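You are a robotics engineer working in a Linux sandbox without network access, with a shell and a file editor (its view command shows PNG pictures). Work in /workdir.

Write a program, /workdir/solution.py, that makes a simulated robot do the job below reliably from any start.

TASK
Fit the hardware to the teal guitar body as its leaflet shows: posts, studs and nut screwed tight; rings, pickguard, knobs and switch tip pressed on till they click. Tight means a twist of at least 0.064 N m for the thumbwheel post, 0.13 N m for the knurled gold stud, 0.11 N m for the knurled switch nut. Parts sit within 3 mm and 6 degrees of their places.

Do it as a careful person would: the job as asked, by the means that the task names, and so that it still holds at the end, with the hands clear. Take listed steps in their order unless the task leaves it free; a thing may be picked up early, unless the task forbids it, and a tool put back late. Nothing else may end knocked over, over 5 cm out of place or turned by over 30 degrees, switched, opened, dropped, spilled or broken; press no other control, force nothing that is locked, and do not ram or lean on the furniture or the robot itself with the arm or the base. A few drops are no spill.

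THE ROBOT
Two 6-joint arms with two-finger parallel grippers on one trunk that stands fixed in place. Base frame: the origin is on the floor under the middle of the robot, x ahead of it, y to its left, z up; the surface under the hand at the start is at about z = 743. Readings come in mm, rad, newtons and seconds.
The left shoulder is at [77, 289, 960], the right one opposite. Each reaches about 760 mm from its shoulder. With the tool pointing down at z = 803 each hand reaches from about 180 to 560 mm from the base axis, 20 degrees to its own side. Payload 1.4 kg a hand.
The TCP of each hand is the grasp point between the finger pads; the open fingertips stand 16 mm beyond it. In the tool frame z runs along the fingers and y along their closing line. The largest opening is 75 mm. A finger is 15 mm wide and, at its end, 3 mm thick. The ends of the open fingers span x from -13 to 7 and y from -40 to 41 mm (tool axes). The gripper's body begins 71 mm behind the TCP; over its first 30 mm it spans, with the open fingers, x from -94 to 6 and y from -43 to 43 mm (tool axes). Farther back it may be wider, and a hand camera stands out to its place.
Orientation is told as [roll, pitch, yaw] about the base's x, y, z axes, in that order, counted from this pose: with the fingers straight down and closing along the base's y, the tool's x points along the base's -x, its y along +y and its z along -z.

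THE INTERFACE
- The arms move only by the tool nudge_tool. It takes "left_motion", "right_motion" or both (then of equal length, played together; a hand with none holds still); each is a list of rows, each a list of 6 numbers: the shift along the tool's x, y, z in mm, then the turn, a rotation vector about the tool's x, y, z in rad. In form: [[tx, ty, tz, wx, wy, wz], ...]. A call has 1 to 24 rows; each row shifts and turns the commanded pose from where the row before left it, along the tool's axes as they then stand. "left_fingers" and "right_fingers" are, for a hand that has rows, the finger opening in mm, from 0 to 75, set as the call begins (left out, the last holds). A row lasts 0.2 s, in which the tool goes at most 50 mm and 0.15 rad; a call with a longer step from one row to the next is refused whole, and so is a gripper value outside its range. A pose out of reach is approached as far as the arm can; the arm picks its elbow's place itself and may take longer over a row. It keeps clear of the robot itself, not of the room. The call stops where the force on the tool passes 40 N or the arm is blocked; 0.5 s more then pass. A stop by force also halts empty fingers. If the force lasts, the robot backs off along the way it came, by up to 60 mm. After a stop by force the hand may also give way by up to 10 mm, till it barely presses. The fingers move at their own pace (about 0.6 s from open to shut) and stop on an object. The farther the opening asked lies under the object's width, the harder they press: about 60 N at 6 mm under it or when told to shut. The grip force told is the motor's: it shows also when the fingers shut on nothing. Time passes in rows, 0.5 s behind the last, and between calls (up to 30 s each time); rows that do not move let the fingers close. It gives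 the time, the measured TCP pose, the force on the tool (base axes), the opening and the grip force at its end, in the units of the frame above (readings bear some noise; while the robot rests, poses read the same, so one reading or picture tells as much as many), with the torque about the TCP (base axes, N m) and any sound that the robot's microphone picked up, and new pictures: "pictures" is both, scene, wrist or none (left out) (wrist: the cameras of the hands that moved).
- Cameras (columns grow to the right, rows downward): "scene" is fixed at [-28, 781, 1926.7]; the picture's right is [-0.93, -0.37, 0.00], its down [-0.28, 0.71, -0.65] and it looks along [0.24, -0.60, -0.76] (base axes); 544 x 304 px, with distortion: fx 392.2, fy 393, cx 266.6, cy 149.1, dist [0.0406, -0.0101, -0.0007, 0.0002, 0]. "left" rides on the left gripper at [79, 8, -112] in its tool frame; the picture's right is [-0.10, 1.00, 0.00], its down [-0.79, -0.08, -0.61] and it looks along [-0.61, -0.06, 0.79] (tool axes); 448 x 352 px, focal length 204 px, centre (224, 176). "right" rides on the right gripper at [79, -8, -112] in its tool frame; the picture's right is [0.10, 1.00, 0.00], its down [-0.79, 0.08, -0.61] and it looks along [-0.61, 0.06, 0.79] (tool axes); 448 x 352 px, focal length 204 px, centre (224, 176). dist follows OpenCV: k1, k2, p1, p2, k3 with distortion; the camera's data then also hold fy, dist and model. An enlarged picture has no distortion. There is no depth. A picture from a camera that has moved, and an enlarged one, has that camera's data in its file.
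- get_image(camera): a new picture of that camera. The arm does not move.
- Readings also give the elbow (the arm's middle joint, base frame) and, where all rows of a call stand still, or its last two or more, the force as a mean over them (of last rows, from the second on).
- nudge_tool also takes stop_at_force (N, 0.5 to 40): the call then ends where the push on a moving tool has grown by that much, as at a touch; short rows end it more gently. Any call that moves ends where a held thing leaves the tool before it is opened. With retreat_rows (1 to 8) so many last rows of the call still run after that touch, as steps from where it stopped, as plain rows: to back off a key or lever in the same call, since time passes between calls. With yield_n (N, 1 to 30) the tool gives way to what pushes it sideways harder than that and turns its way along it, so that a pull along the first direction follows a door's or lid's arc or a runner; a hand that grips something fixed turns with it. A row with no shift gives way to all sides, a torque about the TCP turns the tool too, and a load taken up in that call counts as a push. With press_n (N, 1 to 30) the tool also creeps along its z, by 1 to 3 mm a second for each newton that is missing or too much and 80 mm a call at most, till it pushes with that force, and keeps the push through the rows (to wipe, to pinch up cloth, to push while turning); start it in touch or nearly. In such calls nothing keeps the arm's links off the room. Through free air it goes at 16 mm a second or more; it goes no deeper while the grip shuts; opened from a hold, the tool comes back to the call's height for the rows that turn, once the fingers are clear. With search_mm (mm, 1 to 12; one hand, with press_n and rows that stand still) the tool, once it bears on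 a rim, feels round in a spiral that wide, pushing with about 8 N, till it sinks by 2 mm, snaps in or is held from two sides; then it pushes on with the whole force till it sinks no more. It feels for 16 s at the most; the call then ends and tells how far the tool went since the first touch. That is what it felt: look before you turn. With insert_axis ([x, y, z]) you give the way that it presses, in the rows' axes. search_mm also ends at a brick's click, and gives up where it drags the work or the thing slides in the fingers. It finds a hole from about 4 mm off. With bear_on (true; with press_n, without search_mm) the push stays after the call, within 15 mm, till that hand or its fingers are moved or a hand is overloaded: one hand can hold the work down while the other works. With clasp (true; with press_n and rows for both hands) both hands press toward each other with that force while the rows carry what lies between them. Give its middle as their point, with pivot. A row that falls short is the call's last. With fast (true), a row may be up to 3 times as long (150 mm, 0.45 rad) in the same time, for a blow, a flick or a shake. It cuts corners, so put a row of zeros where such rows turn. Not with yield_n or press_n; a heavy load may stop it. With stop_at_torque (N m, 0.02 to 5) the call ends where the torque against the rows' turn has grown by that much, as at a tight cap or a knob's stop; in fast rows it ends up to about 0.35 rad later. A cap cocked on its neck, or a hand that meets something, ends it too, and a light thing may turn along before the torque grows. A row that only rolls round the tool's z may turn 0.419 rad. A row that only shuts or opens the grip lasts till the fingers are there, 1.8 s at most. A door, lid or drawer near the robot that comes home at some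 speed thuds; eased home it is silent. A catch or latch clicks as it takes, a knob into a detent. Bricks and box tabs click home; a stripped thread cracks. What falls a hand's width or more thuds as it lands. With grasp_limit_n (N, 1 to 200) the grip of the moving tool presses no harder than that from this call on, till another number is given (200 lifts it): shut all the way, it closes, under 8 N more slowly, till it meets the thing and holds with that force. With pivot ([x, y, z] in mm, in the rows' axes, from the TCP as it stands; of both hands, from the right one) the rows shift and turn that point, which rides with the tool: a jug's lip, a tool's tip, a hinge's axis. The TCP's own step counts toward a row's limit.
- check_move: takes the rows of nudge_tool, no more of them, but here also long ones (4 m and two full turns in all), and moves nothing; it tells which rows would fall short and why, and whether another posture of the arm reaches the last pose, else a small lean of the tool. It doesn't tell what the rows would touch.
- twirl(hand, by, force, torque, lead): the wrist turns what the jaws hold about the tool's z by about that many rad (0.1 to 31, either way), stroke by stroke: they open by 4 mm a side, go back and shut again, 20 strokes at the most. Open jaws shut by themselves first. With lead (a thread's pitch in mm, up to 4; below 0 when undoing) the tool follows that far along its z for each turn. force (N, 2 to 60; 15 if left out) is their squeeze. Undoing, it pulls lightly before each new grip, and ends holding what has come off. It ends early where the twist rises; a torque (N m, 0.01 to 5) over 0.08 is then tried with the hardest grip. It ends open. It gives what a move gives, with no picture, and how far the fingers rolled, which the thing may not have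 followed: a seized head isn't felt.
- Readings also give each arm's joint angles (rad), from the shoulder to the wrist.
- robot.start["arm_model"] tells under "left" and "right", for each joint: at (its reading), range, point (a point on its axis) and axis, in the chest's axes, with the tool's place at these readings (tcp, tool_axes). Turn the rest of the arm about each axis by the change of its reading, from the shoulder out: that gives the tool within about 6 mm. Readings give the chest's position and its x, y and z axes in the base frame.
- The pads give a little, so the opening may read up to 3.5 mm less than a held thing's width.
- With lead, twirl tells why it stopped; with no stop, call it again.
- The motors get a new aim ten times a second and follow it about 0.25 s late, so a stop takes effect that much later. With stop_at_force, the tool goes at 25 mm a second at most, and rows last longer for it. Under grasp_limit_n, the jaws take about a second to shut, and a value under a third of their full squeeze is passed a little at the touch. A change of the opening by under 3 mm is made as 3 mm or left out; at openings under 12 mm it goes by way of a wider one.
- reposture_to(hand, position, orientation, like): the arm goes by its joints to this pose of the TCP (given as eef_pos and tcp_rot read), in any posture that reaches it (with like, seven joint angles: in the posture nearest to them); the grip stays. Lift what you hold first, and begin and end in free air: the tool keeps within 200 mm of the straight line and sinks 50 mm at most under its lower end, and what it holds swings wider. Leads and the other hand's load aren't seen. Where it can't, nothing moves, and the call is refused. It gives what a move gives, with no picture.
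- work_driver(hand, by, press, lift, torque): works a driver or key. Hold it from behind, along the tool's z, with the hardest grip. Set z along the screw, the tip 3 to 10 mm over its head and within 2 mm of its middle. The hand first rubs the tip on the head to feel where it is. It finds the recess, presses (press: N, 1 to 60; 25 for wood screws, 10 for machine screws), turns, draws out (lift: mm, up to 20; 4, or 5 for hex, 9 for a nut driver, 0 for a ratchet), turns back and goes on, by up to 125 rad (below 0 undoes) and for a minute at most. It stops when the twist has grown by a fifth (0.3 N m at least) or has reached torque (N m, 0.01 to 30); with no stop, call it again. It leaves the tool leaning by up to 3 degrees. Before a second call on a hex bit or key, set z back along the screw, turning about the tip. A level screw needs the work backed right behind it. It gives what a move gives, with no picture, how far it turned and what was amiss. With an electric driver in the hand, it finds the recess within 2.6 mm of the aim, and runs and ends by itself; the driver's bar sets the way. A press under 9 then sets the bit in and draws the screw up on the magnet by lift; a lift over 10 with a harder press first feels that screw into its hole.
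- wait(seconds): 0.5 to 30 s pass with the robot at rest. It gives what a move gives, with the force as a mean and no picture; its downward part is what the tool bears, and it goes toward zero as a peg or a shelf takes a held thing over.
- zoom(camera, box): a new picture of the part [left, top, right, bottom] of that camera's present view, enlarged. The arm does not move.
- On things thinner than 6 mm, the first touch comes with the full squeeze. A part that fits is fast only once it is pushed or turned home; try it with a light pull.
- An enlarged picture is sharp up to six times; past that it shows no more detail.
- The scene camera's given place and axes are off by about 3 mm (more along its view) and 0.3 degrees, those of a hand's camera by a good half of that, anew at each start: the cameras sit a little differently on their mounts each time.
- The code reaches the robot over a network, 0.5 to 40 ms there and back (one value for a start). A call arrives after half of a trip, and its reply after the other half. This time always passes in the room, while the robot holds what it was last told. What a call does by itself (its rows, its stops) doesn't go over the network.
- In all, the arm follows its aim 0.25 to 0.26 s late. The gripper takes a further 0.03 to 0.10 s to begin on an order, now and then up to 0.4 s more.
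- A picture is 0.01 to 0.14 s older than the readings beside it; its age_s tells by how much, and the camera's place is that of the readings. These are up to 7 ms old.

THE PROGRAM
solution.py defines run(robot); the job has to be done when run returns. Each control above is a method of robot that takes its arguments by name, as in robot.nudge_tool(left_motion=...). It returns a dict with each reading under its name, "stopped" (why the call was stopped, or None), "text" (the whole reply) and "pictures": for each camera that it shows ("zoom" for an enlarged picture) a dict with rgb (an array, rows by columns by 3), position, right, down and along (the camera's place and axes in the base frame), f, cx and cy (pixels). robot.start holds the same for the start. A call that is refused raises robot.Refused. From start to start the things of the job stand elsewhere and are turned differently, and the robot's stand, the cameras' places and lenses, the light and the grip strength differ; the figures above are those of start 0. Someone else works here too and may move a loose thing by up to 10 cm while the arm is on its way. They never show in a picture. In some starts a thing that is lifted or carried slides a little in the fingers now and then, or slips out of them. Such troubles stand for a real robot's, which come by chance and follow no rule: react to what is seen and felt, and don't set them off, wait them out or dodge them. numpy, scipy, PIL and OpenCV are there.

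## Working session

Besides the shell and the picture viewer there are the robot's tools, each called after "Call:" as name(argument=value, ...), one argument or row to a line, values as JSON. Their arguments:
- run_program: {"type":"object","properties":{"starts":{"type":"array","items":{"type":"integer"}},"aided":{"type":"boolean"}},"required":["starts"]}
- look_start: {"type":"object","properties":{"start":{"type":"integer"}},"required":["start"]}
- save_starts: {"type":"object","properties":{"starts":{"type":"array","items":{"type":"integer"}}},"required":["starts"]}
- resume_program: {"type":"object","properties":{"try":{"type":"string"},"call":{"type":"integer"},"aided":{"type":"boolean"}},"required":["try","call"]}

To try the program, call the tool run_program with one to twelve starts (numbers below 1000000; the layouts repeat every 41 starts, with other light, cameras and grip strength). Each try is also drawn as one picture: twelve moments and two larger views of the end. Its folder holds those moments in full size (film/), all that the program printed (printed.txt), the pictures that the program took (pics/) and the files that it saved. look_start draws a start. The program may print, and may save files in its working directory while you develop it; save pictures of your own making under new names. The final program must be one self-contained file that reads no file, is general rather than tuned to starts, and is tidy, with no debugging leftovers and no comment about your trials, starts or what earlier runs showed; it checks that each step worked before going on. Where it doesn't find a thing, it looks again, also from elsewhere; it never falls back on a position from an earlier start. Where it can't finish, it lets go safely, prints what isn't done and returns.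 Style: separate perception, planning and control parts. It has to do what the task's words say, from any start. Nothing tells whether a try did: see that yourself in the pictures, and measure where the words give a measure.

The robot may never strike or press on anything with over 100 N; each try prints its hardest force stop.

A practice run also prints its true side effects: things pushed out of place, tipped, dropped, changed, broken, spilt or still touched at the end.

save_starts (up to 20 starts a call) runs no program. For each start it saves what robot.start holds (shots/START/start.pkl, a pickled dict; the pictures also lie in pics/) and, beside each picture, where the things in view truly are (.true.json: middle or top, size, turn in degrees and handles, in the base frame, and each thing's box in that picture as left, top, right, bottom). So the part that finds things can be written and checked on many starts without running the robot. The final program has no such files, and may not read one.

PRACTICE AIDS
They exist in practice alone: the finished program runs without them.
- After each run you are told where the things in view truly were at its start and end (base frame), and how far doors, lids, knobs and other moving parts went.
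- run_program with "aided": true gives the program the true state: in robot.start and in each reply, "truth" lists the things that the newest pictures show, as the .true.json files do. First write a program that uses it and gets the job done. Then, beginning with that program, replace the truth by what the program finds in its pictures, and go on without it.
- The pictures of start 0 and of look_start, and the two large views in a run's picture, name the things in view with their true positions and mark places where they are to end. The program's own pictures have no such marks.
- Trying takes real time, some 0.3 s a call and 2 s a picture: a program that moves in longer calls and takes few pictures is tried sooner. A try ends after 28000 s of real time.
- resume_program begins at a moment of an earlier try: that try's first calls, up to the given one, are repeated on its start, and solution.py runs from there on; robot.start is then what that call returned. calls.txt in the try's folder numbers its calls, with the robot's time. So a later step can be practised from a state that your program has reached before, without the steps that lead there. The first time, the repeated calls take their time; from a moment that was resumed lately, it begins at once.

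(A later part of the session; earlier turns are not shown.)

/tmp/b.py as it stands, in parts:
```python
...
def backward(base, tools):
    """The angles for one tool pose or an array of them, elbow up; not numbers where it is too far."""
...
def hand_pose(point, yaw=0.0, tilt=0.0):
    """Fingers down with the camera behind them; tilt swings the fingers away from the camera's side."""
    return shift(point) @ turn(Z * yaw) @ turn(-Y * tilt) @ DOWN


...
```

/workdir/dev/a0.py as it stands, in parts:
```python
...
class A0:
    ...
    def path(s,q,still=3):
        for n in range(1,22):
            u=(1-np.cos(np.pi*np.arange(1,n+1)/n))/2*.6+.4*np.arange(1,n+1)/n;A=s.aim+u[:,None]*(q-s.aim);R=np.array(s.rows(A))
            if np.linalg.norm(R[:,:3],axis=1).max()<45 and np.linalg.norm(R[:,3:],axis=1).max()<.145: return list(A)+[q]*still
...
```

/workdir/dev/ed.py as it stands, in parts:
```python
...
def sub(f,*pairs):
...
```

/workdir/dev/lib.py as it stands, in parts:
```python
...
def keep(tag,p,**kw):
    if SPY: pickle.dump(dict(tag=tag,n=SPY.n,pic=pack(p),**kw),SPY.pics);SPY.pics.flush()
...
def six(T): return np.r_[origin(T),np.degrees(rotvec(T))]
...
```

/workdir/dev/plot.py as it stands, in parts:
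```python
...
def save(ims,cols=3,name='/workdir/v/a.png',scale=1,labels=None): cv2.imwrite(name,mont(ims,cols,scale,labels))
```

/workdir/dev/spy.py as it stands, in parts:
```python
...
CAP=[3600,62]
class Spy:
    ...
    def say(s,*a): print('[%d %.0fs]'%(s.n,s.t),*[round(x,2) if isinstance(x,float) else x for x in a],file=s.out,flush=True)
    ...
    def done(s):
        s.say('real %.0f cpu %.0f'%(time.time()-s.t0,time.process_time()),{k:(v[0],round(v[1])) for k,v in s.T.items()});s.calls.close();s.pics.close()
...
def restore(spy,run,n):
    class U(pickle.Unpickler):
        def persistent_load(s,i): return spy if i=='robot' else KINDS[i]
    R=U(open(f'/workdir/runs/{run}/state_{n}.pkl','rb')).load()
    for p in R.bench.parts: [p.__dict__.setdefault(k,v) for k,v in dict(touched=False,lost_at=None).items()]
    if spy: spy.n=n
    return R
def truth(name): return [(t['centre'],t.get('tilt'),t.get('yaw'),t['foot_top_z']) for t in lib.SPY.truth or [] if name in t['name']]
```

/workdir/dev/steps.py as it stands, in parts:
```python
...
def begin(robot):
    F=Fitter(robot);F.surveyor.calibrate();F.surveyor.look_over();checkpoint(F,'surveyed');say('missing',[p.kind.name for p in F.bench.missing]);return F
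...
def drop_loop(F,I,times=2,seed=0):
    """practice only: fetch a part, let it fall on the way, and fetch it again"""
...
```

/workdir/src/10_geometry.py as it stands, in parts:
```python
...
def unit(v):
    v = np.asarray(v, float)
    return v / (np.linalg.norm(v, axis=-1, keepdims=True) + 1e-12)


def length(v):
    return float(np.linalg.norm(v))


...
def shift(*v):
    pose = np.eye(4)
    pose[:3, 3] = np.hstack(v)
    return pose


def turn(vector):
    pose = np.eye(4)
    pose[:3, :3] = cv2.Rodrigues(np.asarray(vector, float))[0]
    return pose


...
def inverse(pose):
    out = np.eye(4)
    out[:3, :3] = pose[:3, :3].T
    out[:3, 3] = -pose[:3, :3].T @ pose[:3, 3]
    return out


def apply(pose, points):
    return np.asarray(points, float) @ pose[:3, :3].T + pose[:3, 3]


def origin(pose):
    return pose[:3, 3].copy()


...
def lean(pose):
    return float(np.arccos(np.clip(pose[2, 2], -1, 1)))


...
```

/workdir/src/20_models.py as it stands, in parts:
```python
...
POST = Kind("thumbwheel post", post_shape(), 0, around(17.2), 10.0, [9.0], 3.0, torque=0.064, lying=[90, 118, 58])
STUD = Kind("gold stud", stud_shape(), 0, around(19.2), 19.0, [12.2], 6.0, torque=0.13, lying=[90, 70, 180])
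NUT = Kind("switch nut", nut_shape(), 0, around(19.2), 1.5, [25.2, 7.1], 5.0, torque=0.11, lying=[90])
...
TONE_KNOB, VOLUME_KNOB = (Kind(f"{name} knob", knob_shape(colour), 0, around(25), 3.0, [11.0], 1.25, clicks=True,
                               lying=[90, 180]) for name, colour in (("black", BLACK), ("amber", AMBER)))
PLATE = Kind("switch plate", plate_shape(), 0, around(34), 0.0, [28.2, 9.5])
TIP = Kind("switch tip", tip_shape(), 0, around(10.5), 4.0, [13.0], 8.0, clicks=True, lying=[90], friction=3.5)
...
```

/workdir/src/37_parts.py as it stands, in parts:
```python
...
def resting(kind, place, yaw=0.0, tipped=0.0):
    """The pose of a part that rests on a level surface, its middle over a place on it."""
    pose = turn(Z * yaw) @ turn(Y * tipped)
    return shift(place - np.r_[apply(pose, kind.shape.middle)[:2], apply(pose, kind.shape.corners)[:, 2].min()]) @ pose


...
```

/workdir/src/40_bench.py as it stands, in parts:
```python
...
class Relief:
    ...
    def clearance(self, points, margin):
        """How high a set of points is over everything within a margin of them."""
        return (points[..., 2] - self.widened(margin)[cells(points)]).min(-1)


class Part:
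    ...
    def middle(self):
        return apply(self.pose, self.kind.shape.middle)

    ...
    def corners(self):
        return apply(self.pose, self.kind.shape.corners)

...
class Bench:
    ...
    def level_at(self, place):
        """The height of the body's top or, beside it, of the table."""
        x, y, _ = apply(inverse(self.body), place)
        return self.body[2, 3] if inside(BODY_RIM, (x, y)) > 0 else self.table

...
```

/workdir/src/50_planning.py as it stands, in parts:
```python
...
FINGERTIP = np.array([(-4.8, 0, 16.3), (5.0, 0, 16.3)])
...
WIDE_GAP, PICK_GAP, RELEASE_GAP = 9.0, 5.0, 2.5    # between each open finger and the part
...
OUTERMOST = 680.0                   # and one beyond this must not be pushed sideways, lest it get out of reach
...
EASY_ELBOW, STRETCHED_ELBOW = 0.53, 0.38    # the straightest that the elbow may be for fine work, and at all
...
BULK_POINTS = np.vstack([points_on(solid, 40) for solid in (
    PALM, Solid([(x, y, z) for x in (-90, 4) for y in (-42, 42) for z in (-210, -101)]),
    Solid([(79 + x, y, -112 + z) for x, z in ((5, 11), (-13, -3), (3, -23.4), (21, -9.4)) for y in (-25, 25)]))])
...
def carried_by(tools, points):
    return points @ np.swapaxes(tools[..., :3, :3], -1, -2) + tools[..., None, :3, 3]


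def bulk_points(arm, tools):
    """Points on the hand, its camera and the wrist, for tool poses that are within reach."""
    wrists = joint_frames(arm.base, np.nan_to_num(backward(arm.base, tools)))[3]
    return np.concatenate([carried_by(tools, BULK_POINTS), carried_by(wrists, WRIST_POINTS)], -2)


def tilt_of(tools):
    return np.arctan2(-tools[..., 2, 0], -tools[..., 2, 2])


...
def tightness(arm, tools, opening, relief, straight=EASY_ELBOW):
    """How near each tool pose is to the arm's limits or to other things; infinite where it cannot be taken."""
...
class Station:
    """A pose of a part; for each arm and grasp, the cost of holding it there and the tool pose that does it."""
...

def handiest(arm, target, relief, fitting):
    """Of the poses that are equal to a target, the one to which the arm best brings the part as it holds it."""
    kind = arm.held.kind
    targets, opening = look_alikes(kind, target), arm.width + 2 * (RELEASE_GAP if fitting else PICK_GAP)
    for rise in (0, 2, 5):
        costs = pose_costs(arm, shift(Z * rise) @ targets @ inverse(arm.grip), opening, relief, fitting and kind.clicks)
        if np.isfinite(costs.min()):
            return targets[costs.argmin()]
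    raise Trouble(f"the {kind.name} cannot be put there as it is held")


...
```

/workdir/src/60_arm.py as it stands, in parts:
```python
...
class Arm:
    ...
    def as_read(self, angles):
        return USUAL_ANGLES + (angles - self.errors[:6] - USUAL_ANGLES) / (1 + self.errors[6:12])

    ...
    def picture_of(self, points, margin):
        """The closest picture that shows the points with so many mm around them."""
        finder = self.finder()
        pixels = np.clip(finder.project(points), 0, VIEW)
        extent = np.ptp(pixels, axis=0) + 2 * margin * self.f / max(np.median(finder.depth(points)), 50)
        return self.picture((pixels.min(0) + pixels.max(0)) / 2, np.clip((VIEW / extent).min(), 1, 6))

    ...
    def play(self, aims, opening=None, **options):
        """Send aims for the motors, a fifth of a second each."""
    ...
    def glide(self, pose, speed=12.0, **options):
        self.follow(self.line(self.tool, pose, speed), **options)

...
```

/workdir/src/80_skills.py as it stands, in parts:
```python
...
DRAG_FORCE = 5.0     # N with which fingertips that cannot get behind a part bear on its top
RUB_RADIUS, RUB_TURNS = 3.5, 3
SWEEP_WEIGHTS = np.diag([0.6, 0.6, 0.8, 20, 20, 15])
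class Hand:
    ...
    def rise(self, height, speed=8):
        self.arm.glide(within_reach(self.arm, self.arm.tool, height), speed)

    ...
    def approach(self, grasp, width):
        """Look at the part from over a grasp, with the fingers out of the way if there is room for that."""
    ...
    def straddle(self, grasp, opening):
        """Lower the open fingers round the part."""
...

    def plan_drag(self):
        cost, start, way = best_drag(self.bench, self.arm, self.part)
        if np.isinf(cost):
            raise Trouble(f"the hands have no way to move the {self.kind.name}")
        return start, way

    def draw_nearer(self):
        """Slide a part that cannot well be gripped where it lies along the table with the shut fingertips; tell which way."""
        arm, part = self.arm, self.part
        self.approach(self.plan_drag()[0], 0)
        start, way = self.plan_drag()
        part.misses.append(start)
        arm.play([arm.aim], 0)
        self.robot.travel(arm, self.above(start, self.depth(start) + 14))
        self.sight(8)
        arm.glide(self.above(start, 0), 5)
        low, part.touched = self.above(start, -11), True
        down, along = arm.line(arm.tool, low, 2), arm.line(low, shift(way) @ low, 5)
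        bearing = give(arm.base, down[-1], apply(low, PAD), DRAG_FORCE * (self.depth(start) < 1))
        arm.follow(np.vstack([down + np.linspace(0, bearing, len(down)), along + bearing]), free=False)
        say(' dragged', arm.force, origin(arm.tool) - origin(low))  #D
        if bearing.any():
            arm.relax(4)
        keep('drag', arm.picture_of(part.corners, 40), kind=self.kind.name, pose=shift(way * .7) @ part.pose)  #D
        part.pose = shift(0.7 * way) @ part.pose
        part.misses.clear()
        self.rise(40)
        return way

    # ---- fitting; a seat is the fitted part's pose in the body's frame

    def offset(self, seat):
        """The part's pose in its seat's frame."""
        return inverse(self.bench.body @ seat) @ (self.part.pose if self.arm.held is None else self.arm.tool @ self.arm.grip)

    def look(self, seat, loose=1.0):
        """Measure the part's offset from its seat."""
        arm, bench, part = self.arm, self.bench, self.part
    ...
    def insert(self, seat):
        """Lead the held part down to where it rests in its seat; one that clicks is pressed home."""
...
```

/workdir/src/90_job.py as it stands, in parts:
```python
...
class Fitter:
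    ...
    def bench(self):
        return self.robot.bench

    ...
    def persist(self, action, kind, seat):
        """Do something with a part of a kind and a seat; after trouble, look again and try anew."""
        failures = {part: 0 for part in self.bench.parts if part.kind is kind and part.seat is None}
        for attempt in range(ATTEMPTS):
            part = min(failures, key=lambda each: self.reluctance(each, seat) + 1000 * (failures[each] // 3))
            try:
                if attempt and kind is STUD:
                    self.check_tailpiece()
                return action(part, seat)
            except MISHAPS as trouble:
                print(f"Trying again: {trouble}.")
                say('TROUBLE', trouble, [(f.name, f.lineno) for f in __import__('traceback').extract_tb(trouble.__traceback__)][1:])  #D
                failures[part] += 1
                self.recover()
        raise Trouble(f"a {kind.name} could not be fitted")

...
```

```bash
cd /workdir && cp -r src src_bak_046 && cat dev/ed.py && python - <<'E'
import sys; sys.path.insert(0,'dev')
from ed import sub
sub('50','''def handiest(arm,''','''def best_nip(bench, arm, part):
    """The grasp, if there is one, in which the fingers' very ends hold the near side of a round part that stands far out."""
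    kind, outward = part.kind, (part.middle - arm.base)[:2]
    if kind.folds or kind is PLATE or lean(part.pose) > 0.2 or length(outward) < OUTERMOST:
        return None
    width, relief = kind.grips[0][3], bench.relief(part)
    height = np.clip(kind.shape.corners[:, 2].max() - 6, kind.floor + 4, kind.floor + 7)
    tilts, shares = np.array(list(product(np.arange(0.7, 1.1, 0.01), np.arange(-0.1, 0.25, 0.02)))).T
    axis = shift(origin(part.pose) + Z * height) @ turn(Z * np.arctan2(*outward[::-1]))
    tools = np.array([axis @ hand_pose(-X * share * width, 0, tilt) for tilt, share in zip(tilts, shares)]) @ shift(-FINGERTIP.mean(0))
    afloat = shift(Z * (bench.level_at(part.middle) - part.corners[:, 2].min())) @ tools
    costs = tightness(arm, afloat, width + 2 * PICK_GAP, relief, STRETCHED_ELBOW) + 40 * (shares + 0.1) ** 2 + 10 * tilts
    say('nip', costs.min(), tilts[costs.argmin()], shares[costs.argmin()], 'r', length(outward), 'clear', relief.clearance(bulk_points(arm, afloat[costs.argmin()]), 4), arm.as_read(backward(arm.base, tools[costs.argmin()])))  #D
    return inverse(part.pose) @ tools[costs.argmin()] if np.isfinite(costs.min()) else None


def handiest(arm,''')
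E
cat > dev/d150.py <<'E'
import sys; sys.path.insert(0,'/workdir/dev')
from spy import *
F=restore(None,'040_start45',128);b=F.bench;arm=F.robot.arms[0]
print(arm.side, b.table)
for p in b.parts: p.__dict__.setdefault('snags',[]);p.__dict__.setdefault('misses',[])
far=max((p for p in b.parts if p.kind is VOLUME_KNOB),key=lambda p:p.middle[0]);print(far.middle)
u=unit(np.r_[(far.middle-arm.base)[:2],0])
far.pose=resting(VOLUME_KNOB,np.array([300,450,b.table]))
for kind in (VOLUME_KNOB,STUD,POST,NUT,TIP):
    part=next(p for p in b.parts if p.kind is kind);old=part.pose
    print(kind.name,kind.shape.corners[:,2].min(),kind.shape.corners[:,2].max())
    for r in (682,692,702,712,718,722,726,730,735):
        part.pose=resting(kind,np.r_[(arm.base+u*r)[:2],b.table])
        print('  taking %.1f'%Station(kind,part.pose,[arm],b,b.relief(part)).costs.min(),end=' ')
        best_nip(b,arm,part)
    part.pose=old
E
python dev/d150.py 2>&1 | head -c 7000; grep -n "def knob_shape" -A12 src/20_models.py; grep -n "FINGERS\b" -B6 -A6 src/20_models.py | head -50
```

```text
import glob
def sub(f,*pairs):
    p=glob.glob(f'/workdir/src/{f}*')[0] if '/' not in f else f;s=open(p).read()
    for a,b in zip(pairs[::2],pairs[1::2]):
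        if isinstance(a,tuple):
            i=s.index(a[0]);j=s.index(a[1],i+1) if a[1] else len(s);s=s[:i]+b+s[j:]
        else:
            assert s.count(a)==1,(s.count(a),a);s=s.replace(a,b)
    open(p,'w').write(s)
left 740.2037487134402
[759.61 108.13 745.58]
amber knob 0.0 15.45
  taking 5.1 nip 8.98 0.85 -0.08 r 682.0 clear 14.41 [-0.24  1.34  0.73  0.23 -0.02  0.03]
  taking 7.1 nip 9.95 0.85 -0.06 r 692.0 clear 15.85 [-0.24  1.43  0.55  0.32 -0.02  0.03]
  taking 11.2 nip 11.5 0.9 -0.06 r 702.0 clear 7.37 [-0.24  1.45  0.54  0.26 -0.02  0.03]
  taking inf nip 15.75 0.93 0.0 r 712.0 clear 2.27 [-0.24  1.51  0.46  0.27 -0.02  0.03]
  taking inf nip 15.87 0.97 -0.02 r 718.0 clear 3.2 [-0.24  1.51  0.48  0.2  -0.02  0.03]
  taking inf nip 17.48 0.97 0.1 r 722.0 clear 3.2 [-0.24  1.53  0.44  0.22 -0.02  0.03]
  taking inf nip inf 0.7 -0.1 r 726.0 clear 43.84 [-0.24   nan   nan   nan -0.02  0.03]
  taking inf nip inf 0.7 -0.1 r 730.0 clear 31.84 [-0.24   nan   nan   nan -0.02  0.03]
  taking inf nip inf 0.7 -0.1 r 735.0 clear 23.84 [-0.24   nan   nan   nan -0.02  0.03]
gold stud 0.0 26.0
  taking 4.0 nip 8.95 0.86 -0.08 r 682.0 clear 26.52 [-0.24  1.3   0.77  0.22 -0.02  0.03]
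  taking 5.3 nip 9.45 0.9 -0.08 r 692.0 clear 20.92 [-0.24  1.33  0.74  0.19 -0.02  0.03]
  taking 6.1 nip 10.4 0.9 -0.06 r 702.0 clear 20.92 [-0.24  1.42  0.56  0.28 -0.02  0.03]
  taking 9.4 nip 11.64 0.98 -0.08 r 712.0 clear 7.31 [-0.24  1.4   0.65  0.12 -0.02  0.03]
  taking 10.1 nip 12.42 0.98 -0.06 r 718.0 clear 15.05 [-0.24  1.46  0.52  0.19 -0.02  0.03]
  taking 11.9 nip 13.5 0.98 0.02 r 722.0 clear 15.05 [-0.24  1.5   0.45  0.23 -0.02  0.03]
  taking inf nip 13.08 1.02 -0.04 r 726.0 clear 8.26 [-0.24  1.49  0.5   0.15 -0.02  0.03]
  taking inf nip 14.66 1.02 0.08 r 730.0 clear 9.94 [-0.24  1.52  0.44  0.17 -0.02  0.03]
  taking inf nip 17.3 1.06 0.02 r 735.0 clear 3.17 [-0.24  1.53  0.45  0.12 -0.02  0.03]
thumbwheel post 0.0 30.0
  taking 4.0 nip 8.94 0.86 -0.1 r 682.0 clear 20.52 [-0.24  1.32  0.77  0.21 -0.02  0.03]
  taking 6.5 nip 9.45 0.9 -0.08 r 692.0 clear 14.92 [-0.24  1.34  0.74  0.17 -0.02  0.03]
  taking 9.2 nip 11.01 0.94 -0.08 r 702.0 clear 8.12 [-0.24  1.38  0.7   0.14 -0.02  0.03]
  taking inf nip 12.26 0.94 -0.06 r 712.0 clear 8.12 [-0.24  1.48  0.49  0.25 -0.02  0.03]
  taking inf nip 14.99 1.02 -0.08 r 718.0 clear 2.26 [-0.24  1.43  0.66  0.05 -0.02  0.03]
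  taking inf nip 15.43 1.02 -0.08 r 722.0 clear 2.26 [-0.24  1.47  0.58  0.09 -0.02  0.03]
  taking inf nip 16.13 1.02 -0.06 r 726.0 clear 2.26 [-0.24  1.51  0.48  0.14 -0.02  0.03]
  taking inf nip 17.01 1.03 0.02 r 730.0 clear 2.25 [-0.24  1.53  0.45  0.15 -0.02  0.03]
  taking inf nip inf 0.7 -0.1 r 735.0 clear 31.39 [-0.24   nan   nan   nan -0.02  0.03]
switch nut 0.0 7.05
  taking 5.5 nip 9.12 0.82 -0.08 r 682.0 clear 14.76 [-0.24  1.39  0.63  0.31 -0.02  0.03]
  taking 9.3 nip 10.62 0.87 -0.08 r 692.0 clear 8.51 [-0.24  1.41  0.63  0.25 -0.02  0.03]
  taking inf nip 12.85 0.87 0.06 r 702.0 clear 8.51 [-0.24  1.5   0.45  0.34 -0.02  0.03]
  taking inf nip inf 0.7 -0.1 r 712.0 clear 41.17 [-0.24   nan   nan   nan -0.02  0.03]
  taking inf nip inf 0.7 -0.1 r 718.0 clear 41.17 [-0.24   nan   nan   nan -0.02  0.03]
  taking inf nip inf 0.7 -0.1 r 722.0 clear 41.17 [-0.24   nan   nan   nan -0.02  0.03]
  taking inf nip inf 0.7 -0.1 r 726.0 clear 39.89 [-0.24   nan   nan   nan -0.02  0.03]
  taking inf nip inf 0.7 -0.1 r 730.0 clear 27.89 [-0.24   nan   nan   nan -0.02  0.03]
  taking inf nip inf 0.7 -0.1 r 735.0 clear 19.89 [-0.24   nan   nan   nan -0.02  0.03]
switch tip 0.0 18.5
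  taking 5.1 nip 8.91 0.85 -0.1 r 682.0 clear 15.96 [-0.24  1.33  0.75  0.23 -0.02  0.03]
  taking 7.6 nip 9.64 0.86 -0.08 r 692.0 clear 15.71 [-0.24  1.4   0.61  0.28 -0.02  0.03]
  taking inf nip 11.19 0.91 -0.08 r 702.0 clear 7.22 [-0.24  1.42  0.6   0.22 -0.02  0.03]
  taking inf nip 15.22 0.94 -0.08 r 712.0 clear 2.12 [-0.24  1.49  0.49  0.24 -0.02  0.03]
  taking inf nip 15.42 0.98 -0.08 r 718.0 clear 3.05 [-0.24  1.49  0.52  0.17 -0.02  0.03]
  taking inf nip 17.24 0.98 0.08 r 722.0 clear 3.05 [-0.24  1.53  0.45  0.21 -0.02  0.03]
  taking inf nip inf 0.7 -0.1 r 726.0 clear 46.67 [-0.24   nan   nan   nan -0.02  0.03]
  taking inf nip inf 0.7 -0.1 r 730.0 clear 41.39 [-0.24   nan   nan   nan -0.02  0.03]
  taking inf nip inf 0.7 -0.1 r 735.0 clear 25.39 [-0.24   nan   nan   nan -0.02  0.03]
63:def knob_shape(colour):
64-    s = Shape().lathe([(12.5, 0), (12.5, 13.9), (10.95, 15.45)], colour).mark(circle(7.1), 15.7)
65-    return s.paint(circle(9, sides=12), 15.45, colour).paint(circle(4, sides=8), 15.7, STEEL)
66-
67-
68-def washer_shape(radius, bore, height, colour):
69-    s = Shape(bore=bore).lathe([(radius, 0), (radius, height)]).mark(circle(bore), height).mark(circle(bore), 0, -1)
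70-    return s.paint(circle((radius + bore) / 2, sides=16), height, colour)
71-
72-
73-def nut_shape():
74-    return washer_shape(9.62, 6.45, 7.05, STEEL)
75-
146-def finger_solids(sign):
147-    levels = [(16.3, -4.8, 5, 1.8), (10, -11.5, 5, 3.1), (-12, -37, 5.8, 6.9), (-38, -72, 6.5, 18), (-56, -78, 7, 22)]
148-    rings = [[(x, y * sign, z) for x in (back, front) for y in (0, thick)] for z, back, front, thick in levels]
149-    return [Solid(sum(rings[:3], [])), Solid(sum(rings[2:], []))]
150-
151-
152:FINGERS = {sign: finger_solids(sign) for sign in (-1, 1)}
153-PALM = Solid([(x, y, z) for x in (-94, 8) for y in (-46, 46) for z in (-101, -54)])
154-
155-
156-def hand_solids(tool, opening):
157:    return [s.moved(tool @ shift(0, sign * opening / 2, 0)) for sign in FINGERS for s in FINGERS[sign]] + [PALM.moved(tool)]
158-
159-
160-def fingers_shape(opening):
161-    """The outline of both fingers as the hand's own camera sees it."""
162-    outline = np.array([(6.5, 18.2, -38), (5.8, 7.85, -11.64), (5.2, 4.8, 7), (5.2, 3.9, 12.5), (5.2, 0.66, 16.3),
163-                        (-4.35, 0.22, 16.3), (-16.76, 0.22, 2.65), (-23, 0.66, 0), (-37, 1.98, -12)])
```

```bash
cd /workdir && python - <<'E'
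from PIL import Image, ImageDraw
import glob,re,json
S=[246,248,252,254,256,258,261,262,264,266,268]
W=Image.new('RGB',(6*300,4*240))
for i,s in enumerate(S):
    fs=sorted(glob.glob(f'runs/046_start{s}/pics/*_zoom.png'),key=lambda f:int(f.split('/')[-1].split('_')[0]))
    im=Image.open(fs[-2]).convert('RGB').rotate(180).resize((300,240));ImageDraw.Draw(im).text((3,3),str(s),fill='yellow')
    W.paste(im,((2*i%6)*300,(2*i//6)*240))
    e=Image.open(sorted(glob.glob(f'runs/046_start{s}/film/*'))[-1]).convert('RGB').crop((225,135,425,295)).resize((300,240),Image.LANCZOS)
    W.paste(e,((2*i%6+1)*300,(2*i//6)*240))
W.save('/tmp/ends046.png')
E
```

```text
(no output)
```

View /tmp/ends046.png

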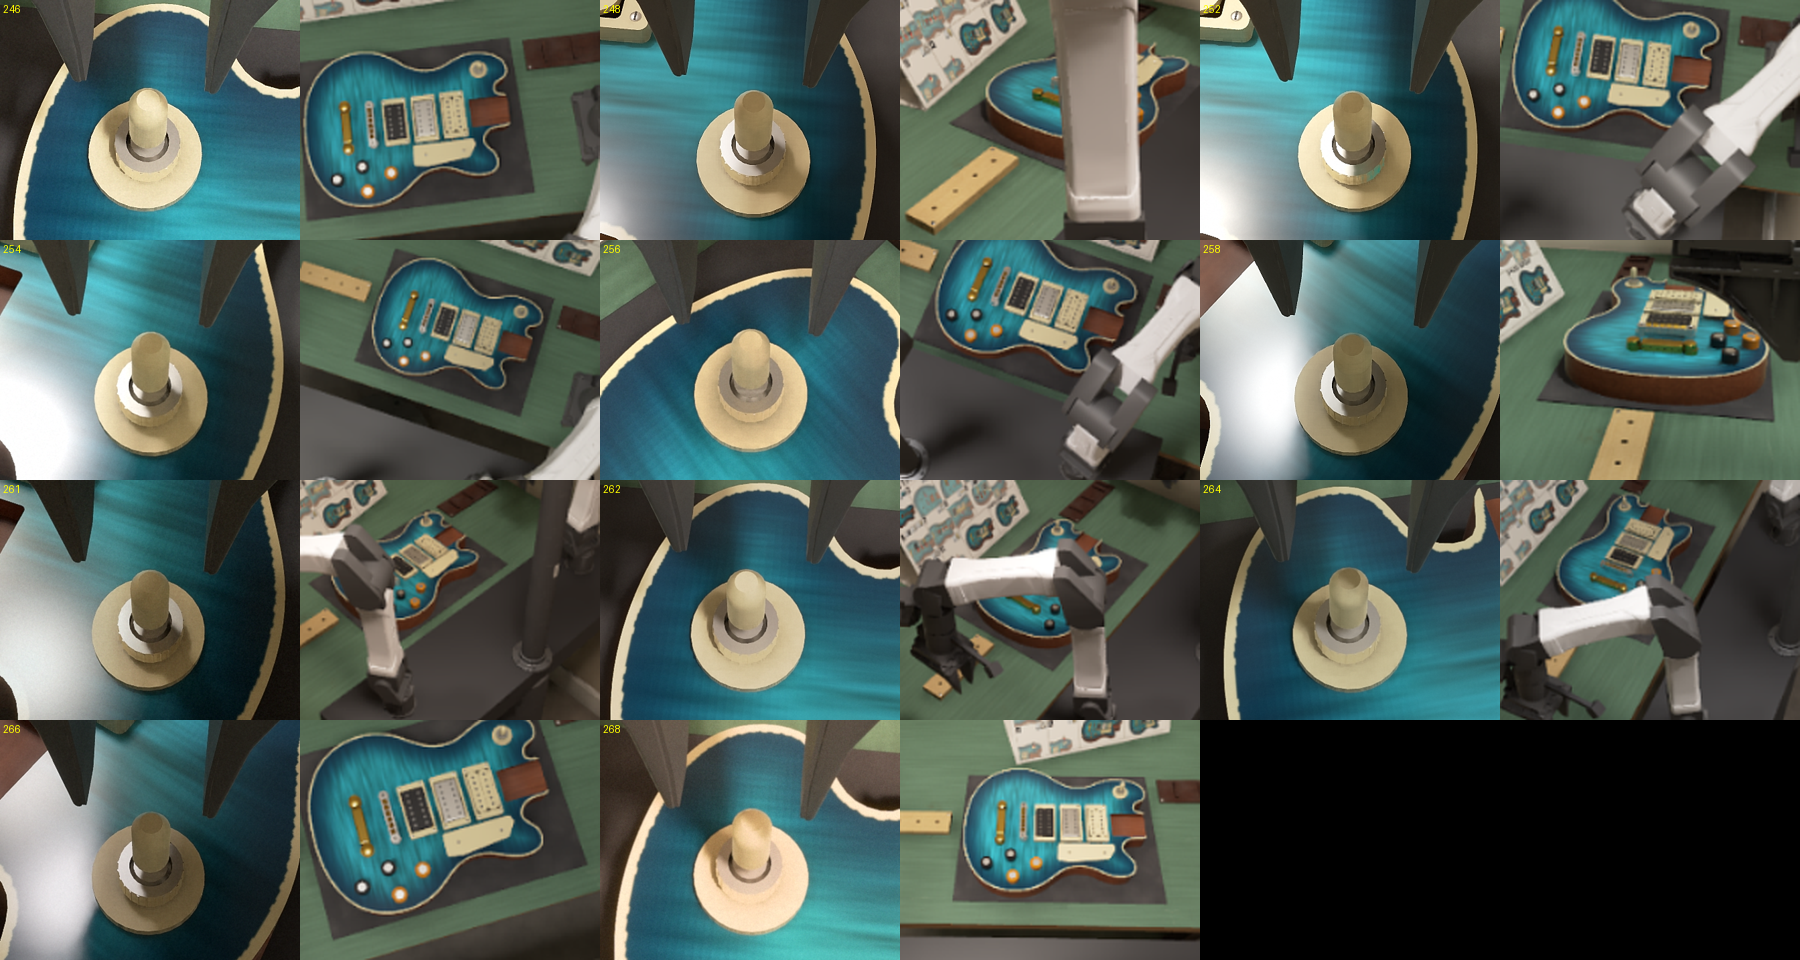

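```bash
cd /workdir && sed -n 140,170p src/80_skills.py && python - <<'E'
import sys; sys.path.insert(0,'dev')
from ed import sub
sub('50',('def best_nip(','def handiest(arm,'),'''def best_nip(bench, arm, part):
    """The grasp, if there is one, in which the fingers' very ends hold the near side of a round part that stands far out."""
    kind, outward = part.kind, (part.middle - arm.base)[:2]
    if kind.folds or kind is PLATE or lean(part.pose) > 0.2 or length(outward) < OUTERMOST:
        return None
    width, relief = kind.grips[0][3], bench.relief(part)
    height = np.clip(kind.shape.corners[:, 2].max() - 5, kind.floor + 4, kind.floor + 7)
    axis = shift(origin(part.pose) + Z * height) @ turn(Z * np.arctan2(*outward[::-1]))
    tilts, shorts = np.array(list(product(np.arange(0.7, 1.1, 0.005), np.arange(-0.1, 0.33, 0.02)))).T
    hands = np.array([hand_pose(-X * short * width, 0, tilt) for tilt, short in zip(tilts, shorts)])
    tools = axis @ hands @ shift(-FINGERTIP.mean(0))
    on_level = shift(Z * (bench.level_at(part.middle) - part.corners[:, 2].min())) @ tools
    costs = tightness(arm, on_level, width + 2 * PICK_GAP, relief, STRETCHED_ELBOW - 0.04) + 40 * (shorts + 0.1) ** 2
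    costs += 30 / np.maximum(relief.clearance(carried_by(on_level, BULK_POINTS), 4), 1)
    say('nip', costs.min(), tilts[costs.argmin()], shorts[costs.argmin()], 'r', length(outward), 'clear', relief.clearance(bulk_points(arm, on_level[costs.argmin()]), 4), arm.as_read(backward(arm.base, tools[costs.argmin()])))  #D
    return inverse(part.pose) @ tools[costs.argmin()] if np.isfinite(costs.min()) else None


''')
sub('80','''    def plan_drag(self):''','''    def tow(self, grasp):
        """Nip a part that is almost out of reach, gently lest it be squeezed out, and slide it nearer; tell which way."""
        arm, part, width = self.arm, self.part, self.kind.grips[0][3]
        way = TOW_LENGTH * unit(np.r_[(arm.base - part.middle)[:2], 0])
        part.touched = True
        part.misses.append(grasp)
        self.straddle(grasp, width + 2 * PICK_GAP)
        say(' straddled', six(inverse(part.pose) @ arm.tool @ shift(FINGERTIP.mean(0))), tilt_of(arm.tool), arm.force, truth(self.kind.name.split()[-1]))  #D
        arm.glide(shift(way + Z * 2) @ arm.tool, 4, opening=0.8 * width, fingers_first=True, free=False)
        keep('tow', arm.picture_of(apply(arm.tool, FINGERTIP), 40)); say(' towed', arm.opening, arm.force, truth(self.kind.name.split()[-1]))  #D
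        part.pose, part.misses = shift(way) @ part.pose, []
        arm.play([arm.aim], width + 2 * PICK_GAP)
        self.rise(40)
        return way

    def plan_drag(self):''',
'''    def draw_nearer(self):
        """Slide a part that cannot well be gripped where it lies along the table with the shut fingertips; tell which way."""
''','''    def drag(self):
        """Slide a part along the table with the shut fingertips; tell which way."""
''',
'''        self.rise(40)
''' if 0 else '''    # ---- fitting; a seat''','''    def draw_nearer(self):
        """Tow or drag a part that cannot well be picked up where it lies; tell which way."""
        grasp = best_nip(self.bench, self.arm, self.part) if len(self.part.misses + self.part.snags) < 4 else None
        if grasp is not None:
            self.approach(grasp, self.kind.grips[0][3])
            grasp = best_nip(self.bench, self.arm, self.part)
        return self.drag() if grasp is None else self.tow(grasp)

    # ---- fitting; a seat''',
'''RUB_RADIUS, RUB_TURNS''' + ' = ','''TOW_LENGTH = 60.0
RUB_RADIUS, RUB_TURNS = ''')
sub('90','f"a {kind.name} could not be fitted"','f"the {kind.name} could not be fitted"')
E
sed -i 's/(VOLUME_KNOB,STUD,POST,NUT,TIP)/(VOLUME_KNOB,NUT)/' dev/d150.py; time python dev/d150.py 2>&1 | head -c 3000
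cat > solution.py <<'E'
import sys; sys.path.insert(0,'/workdir/dev')
from spy import *
import traceback
def run(robot):
    robot=Spy(robot)
    try: work(robot)
    except Exception: say("".join(l for l in traceback.format_exc().splitlines(1) if not l.startswith("    ")))
    finally: robot.done()
from steps import *
def work(robot):
    CAP[:]=300,10
    F=begin(robot);b=F.bench
    part=max((p for p in b.parts if p.kind is VOLUME_KNOB),key=lambda p:p.middle[0])
    F.reluctance=lambda p,s:0 if p is part else 1e9
    drop_loop(F,[16],0);say('LIES',truth('amber'))
E
```

```text
        self.sight(10)

    def plan_drag(self):
        cost, start, way = best_drag(self.bench, self.arm, self.part)
        if np.isinf(cost):
            raise Trouble(f"the hands have no way to move the {self.kind.name}")
        return start, way

    def draw_nearer(self):
        """Slide a part that cannot well be gripped where it lies along the table with the shut fingertips; tell which way."""
        arm, part = self.arm, self.part
        self.approach(self.plan_drag()[0], 0)
        start, way = self.plan_drag()
        part.misses.append(start)
        arm.play([arm.aim], 0)
        self.robot.travel(arm, self.above(start, self.depth(start) + 14))
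        self.sight(8)
        arm.glide(self.above(start, 0), 5)
        low, part.touched = self.above(start, -11), True
        down, along = arm.line(arm.tool, low, 2), arm.line(low, shift(way) @ low, 5)
        bearing = give(arm.base, down[-1], apply(low, PAD), DRAG_FORCE * (self.depth(start) < 1))
        arm.follow(np.vstack([down + np.linspace(0, bearing, len(down)), along + bearing]), free=False)
        say(' dragged', arm.force, origin(arm.tool) - origin(low))  #D
        if bearing.any():
            arm.relax(4)
        keep('drag', arm.picture_of(part.corners, 40), kind=self.kind.name, pose=shift(way * .7) @ part.pose)  #D
        part.pose = shift(0.7 * way) @ part.pose
        part.misses.clear()
        self.rise(40)
        return way

left 740.2037487134402
[759.61 108.13 745.58]
amber knob 0.0 15.45
  taking 5.1 nip 2.27 0.84 -0.08 r 682.0 clear 17.11 [-0.24  1.36  0.68  0.28 -0.02  0.03]
  taking 7.1 nip 3.0 0.86 -0.06 r 692.0 clear 15.56 [-0.24  1.42  0.57  0.31 -0.02  0.03]
  taking 11.2 nip 5.62 0.89 -0.04 r 702.0 clear 10.47 [-0.24  1.48  0.48  0.32 -0.02  0.03]
  taking inf nip 9.62 0.91 0.14 r 712.0 clear 7.07 [-0.24  1.52  0.41  0.32 -0.02  0.03]
  taking inf nip 11.15 0.95 0.04 r 718.0 clear 7.16 [-0.24  1.54  0.4   0.27 -0.02  0.03]
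  taking inf nip 13.89 0.96 0.14 r 722.0 clear 5.45 [-0.24  1.54  0.41  0.25 -0.02  0.03]
  taking inf nip 17.84 0.97 0.26 r 726.0 clear 4.6 [-0.24  1.54  0.41  0.24 -0.02  0.03]
  taking inf nip 27.78 0.98 0.32 r 730.0 clear 2.05 [-0.24  1.55  0.41  0.22 -0.02  0.03]
  taking inf nip inf 0.7 -0.1 r 735.0 clear 24.39 [-0.24   nan   nan   nan -0.02  0.03]
switch nut 0.0 7.05
  taking 5.5 nip 2.75 0.82 -0.08 r 682.0 clear 14.76 [-0.24  1.39  0.63  0.31 -0.02  0.03]
  taking 9.3 nip 4.08 0.83 -0.02 r 692.0 clear 16.13 [-0.24  1.49  0.43  0.41 -0.02  0.03]
  taking inf nip 7.11 0.87 0.0 r 702.0 clear 8.51 [-0.24  1.52  0.4   0.37 -0.02  0.03]
  taking inf nip 18.93 0.9 0.28 r 712.0 clear 4.27 [-0.24  1.53  0.41  0.33 -0.02  0.03]
  taking inf nip inf 0.7 -0.1 r 718.0 clear 41.17 [-0.24   nan   nan   nan -0.02  0.03]
  taking inf nip 23.2 0.95 0.28 r 722.0 clear 2.66 [-0.24  1.54  0.41  0.26 -0.02  0.03]
  taking inf nip inf 0.7 -0.1 r 726.0 clear 39.89 [-0.24   nan   nan   nan -0.02  0.03]
  taking inf nip inf 0.7 -0.1 r 730.0 clear 27.89 [-0.24   nan   nan   nan -0.02  0.03]
  taking inf nip inf 0.7 -0.1 r 735.0 clear 19.89 [-0.24   nan   nan   nan -0.02  0.03]
real	0m5.917s
user	0m5.698s
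sys	0m0.396s
```

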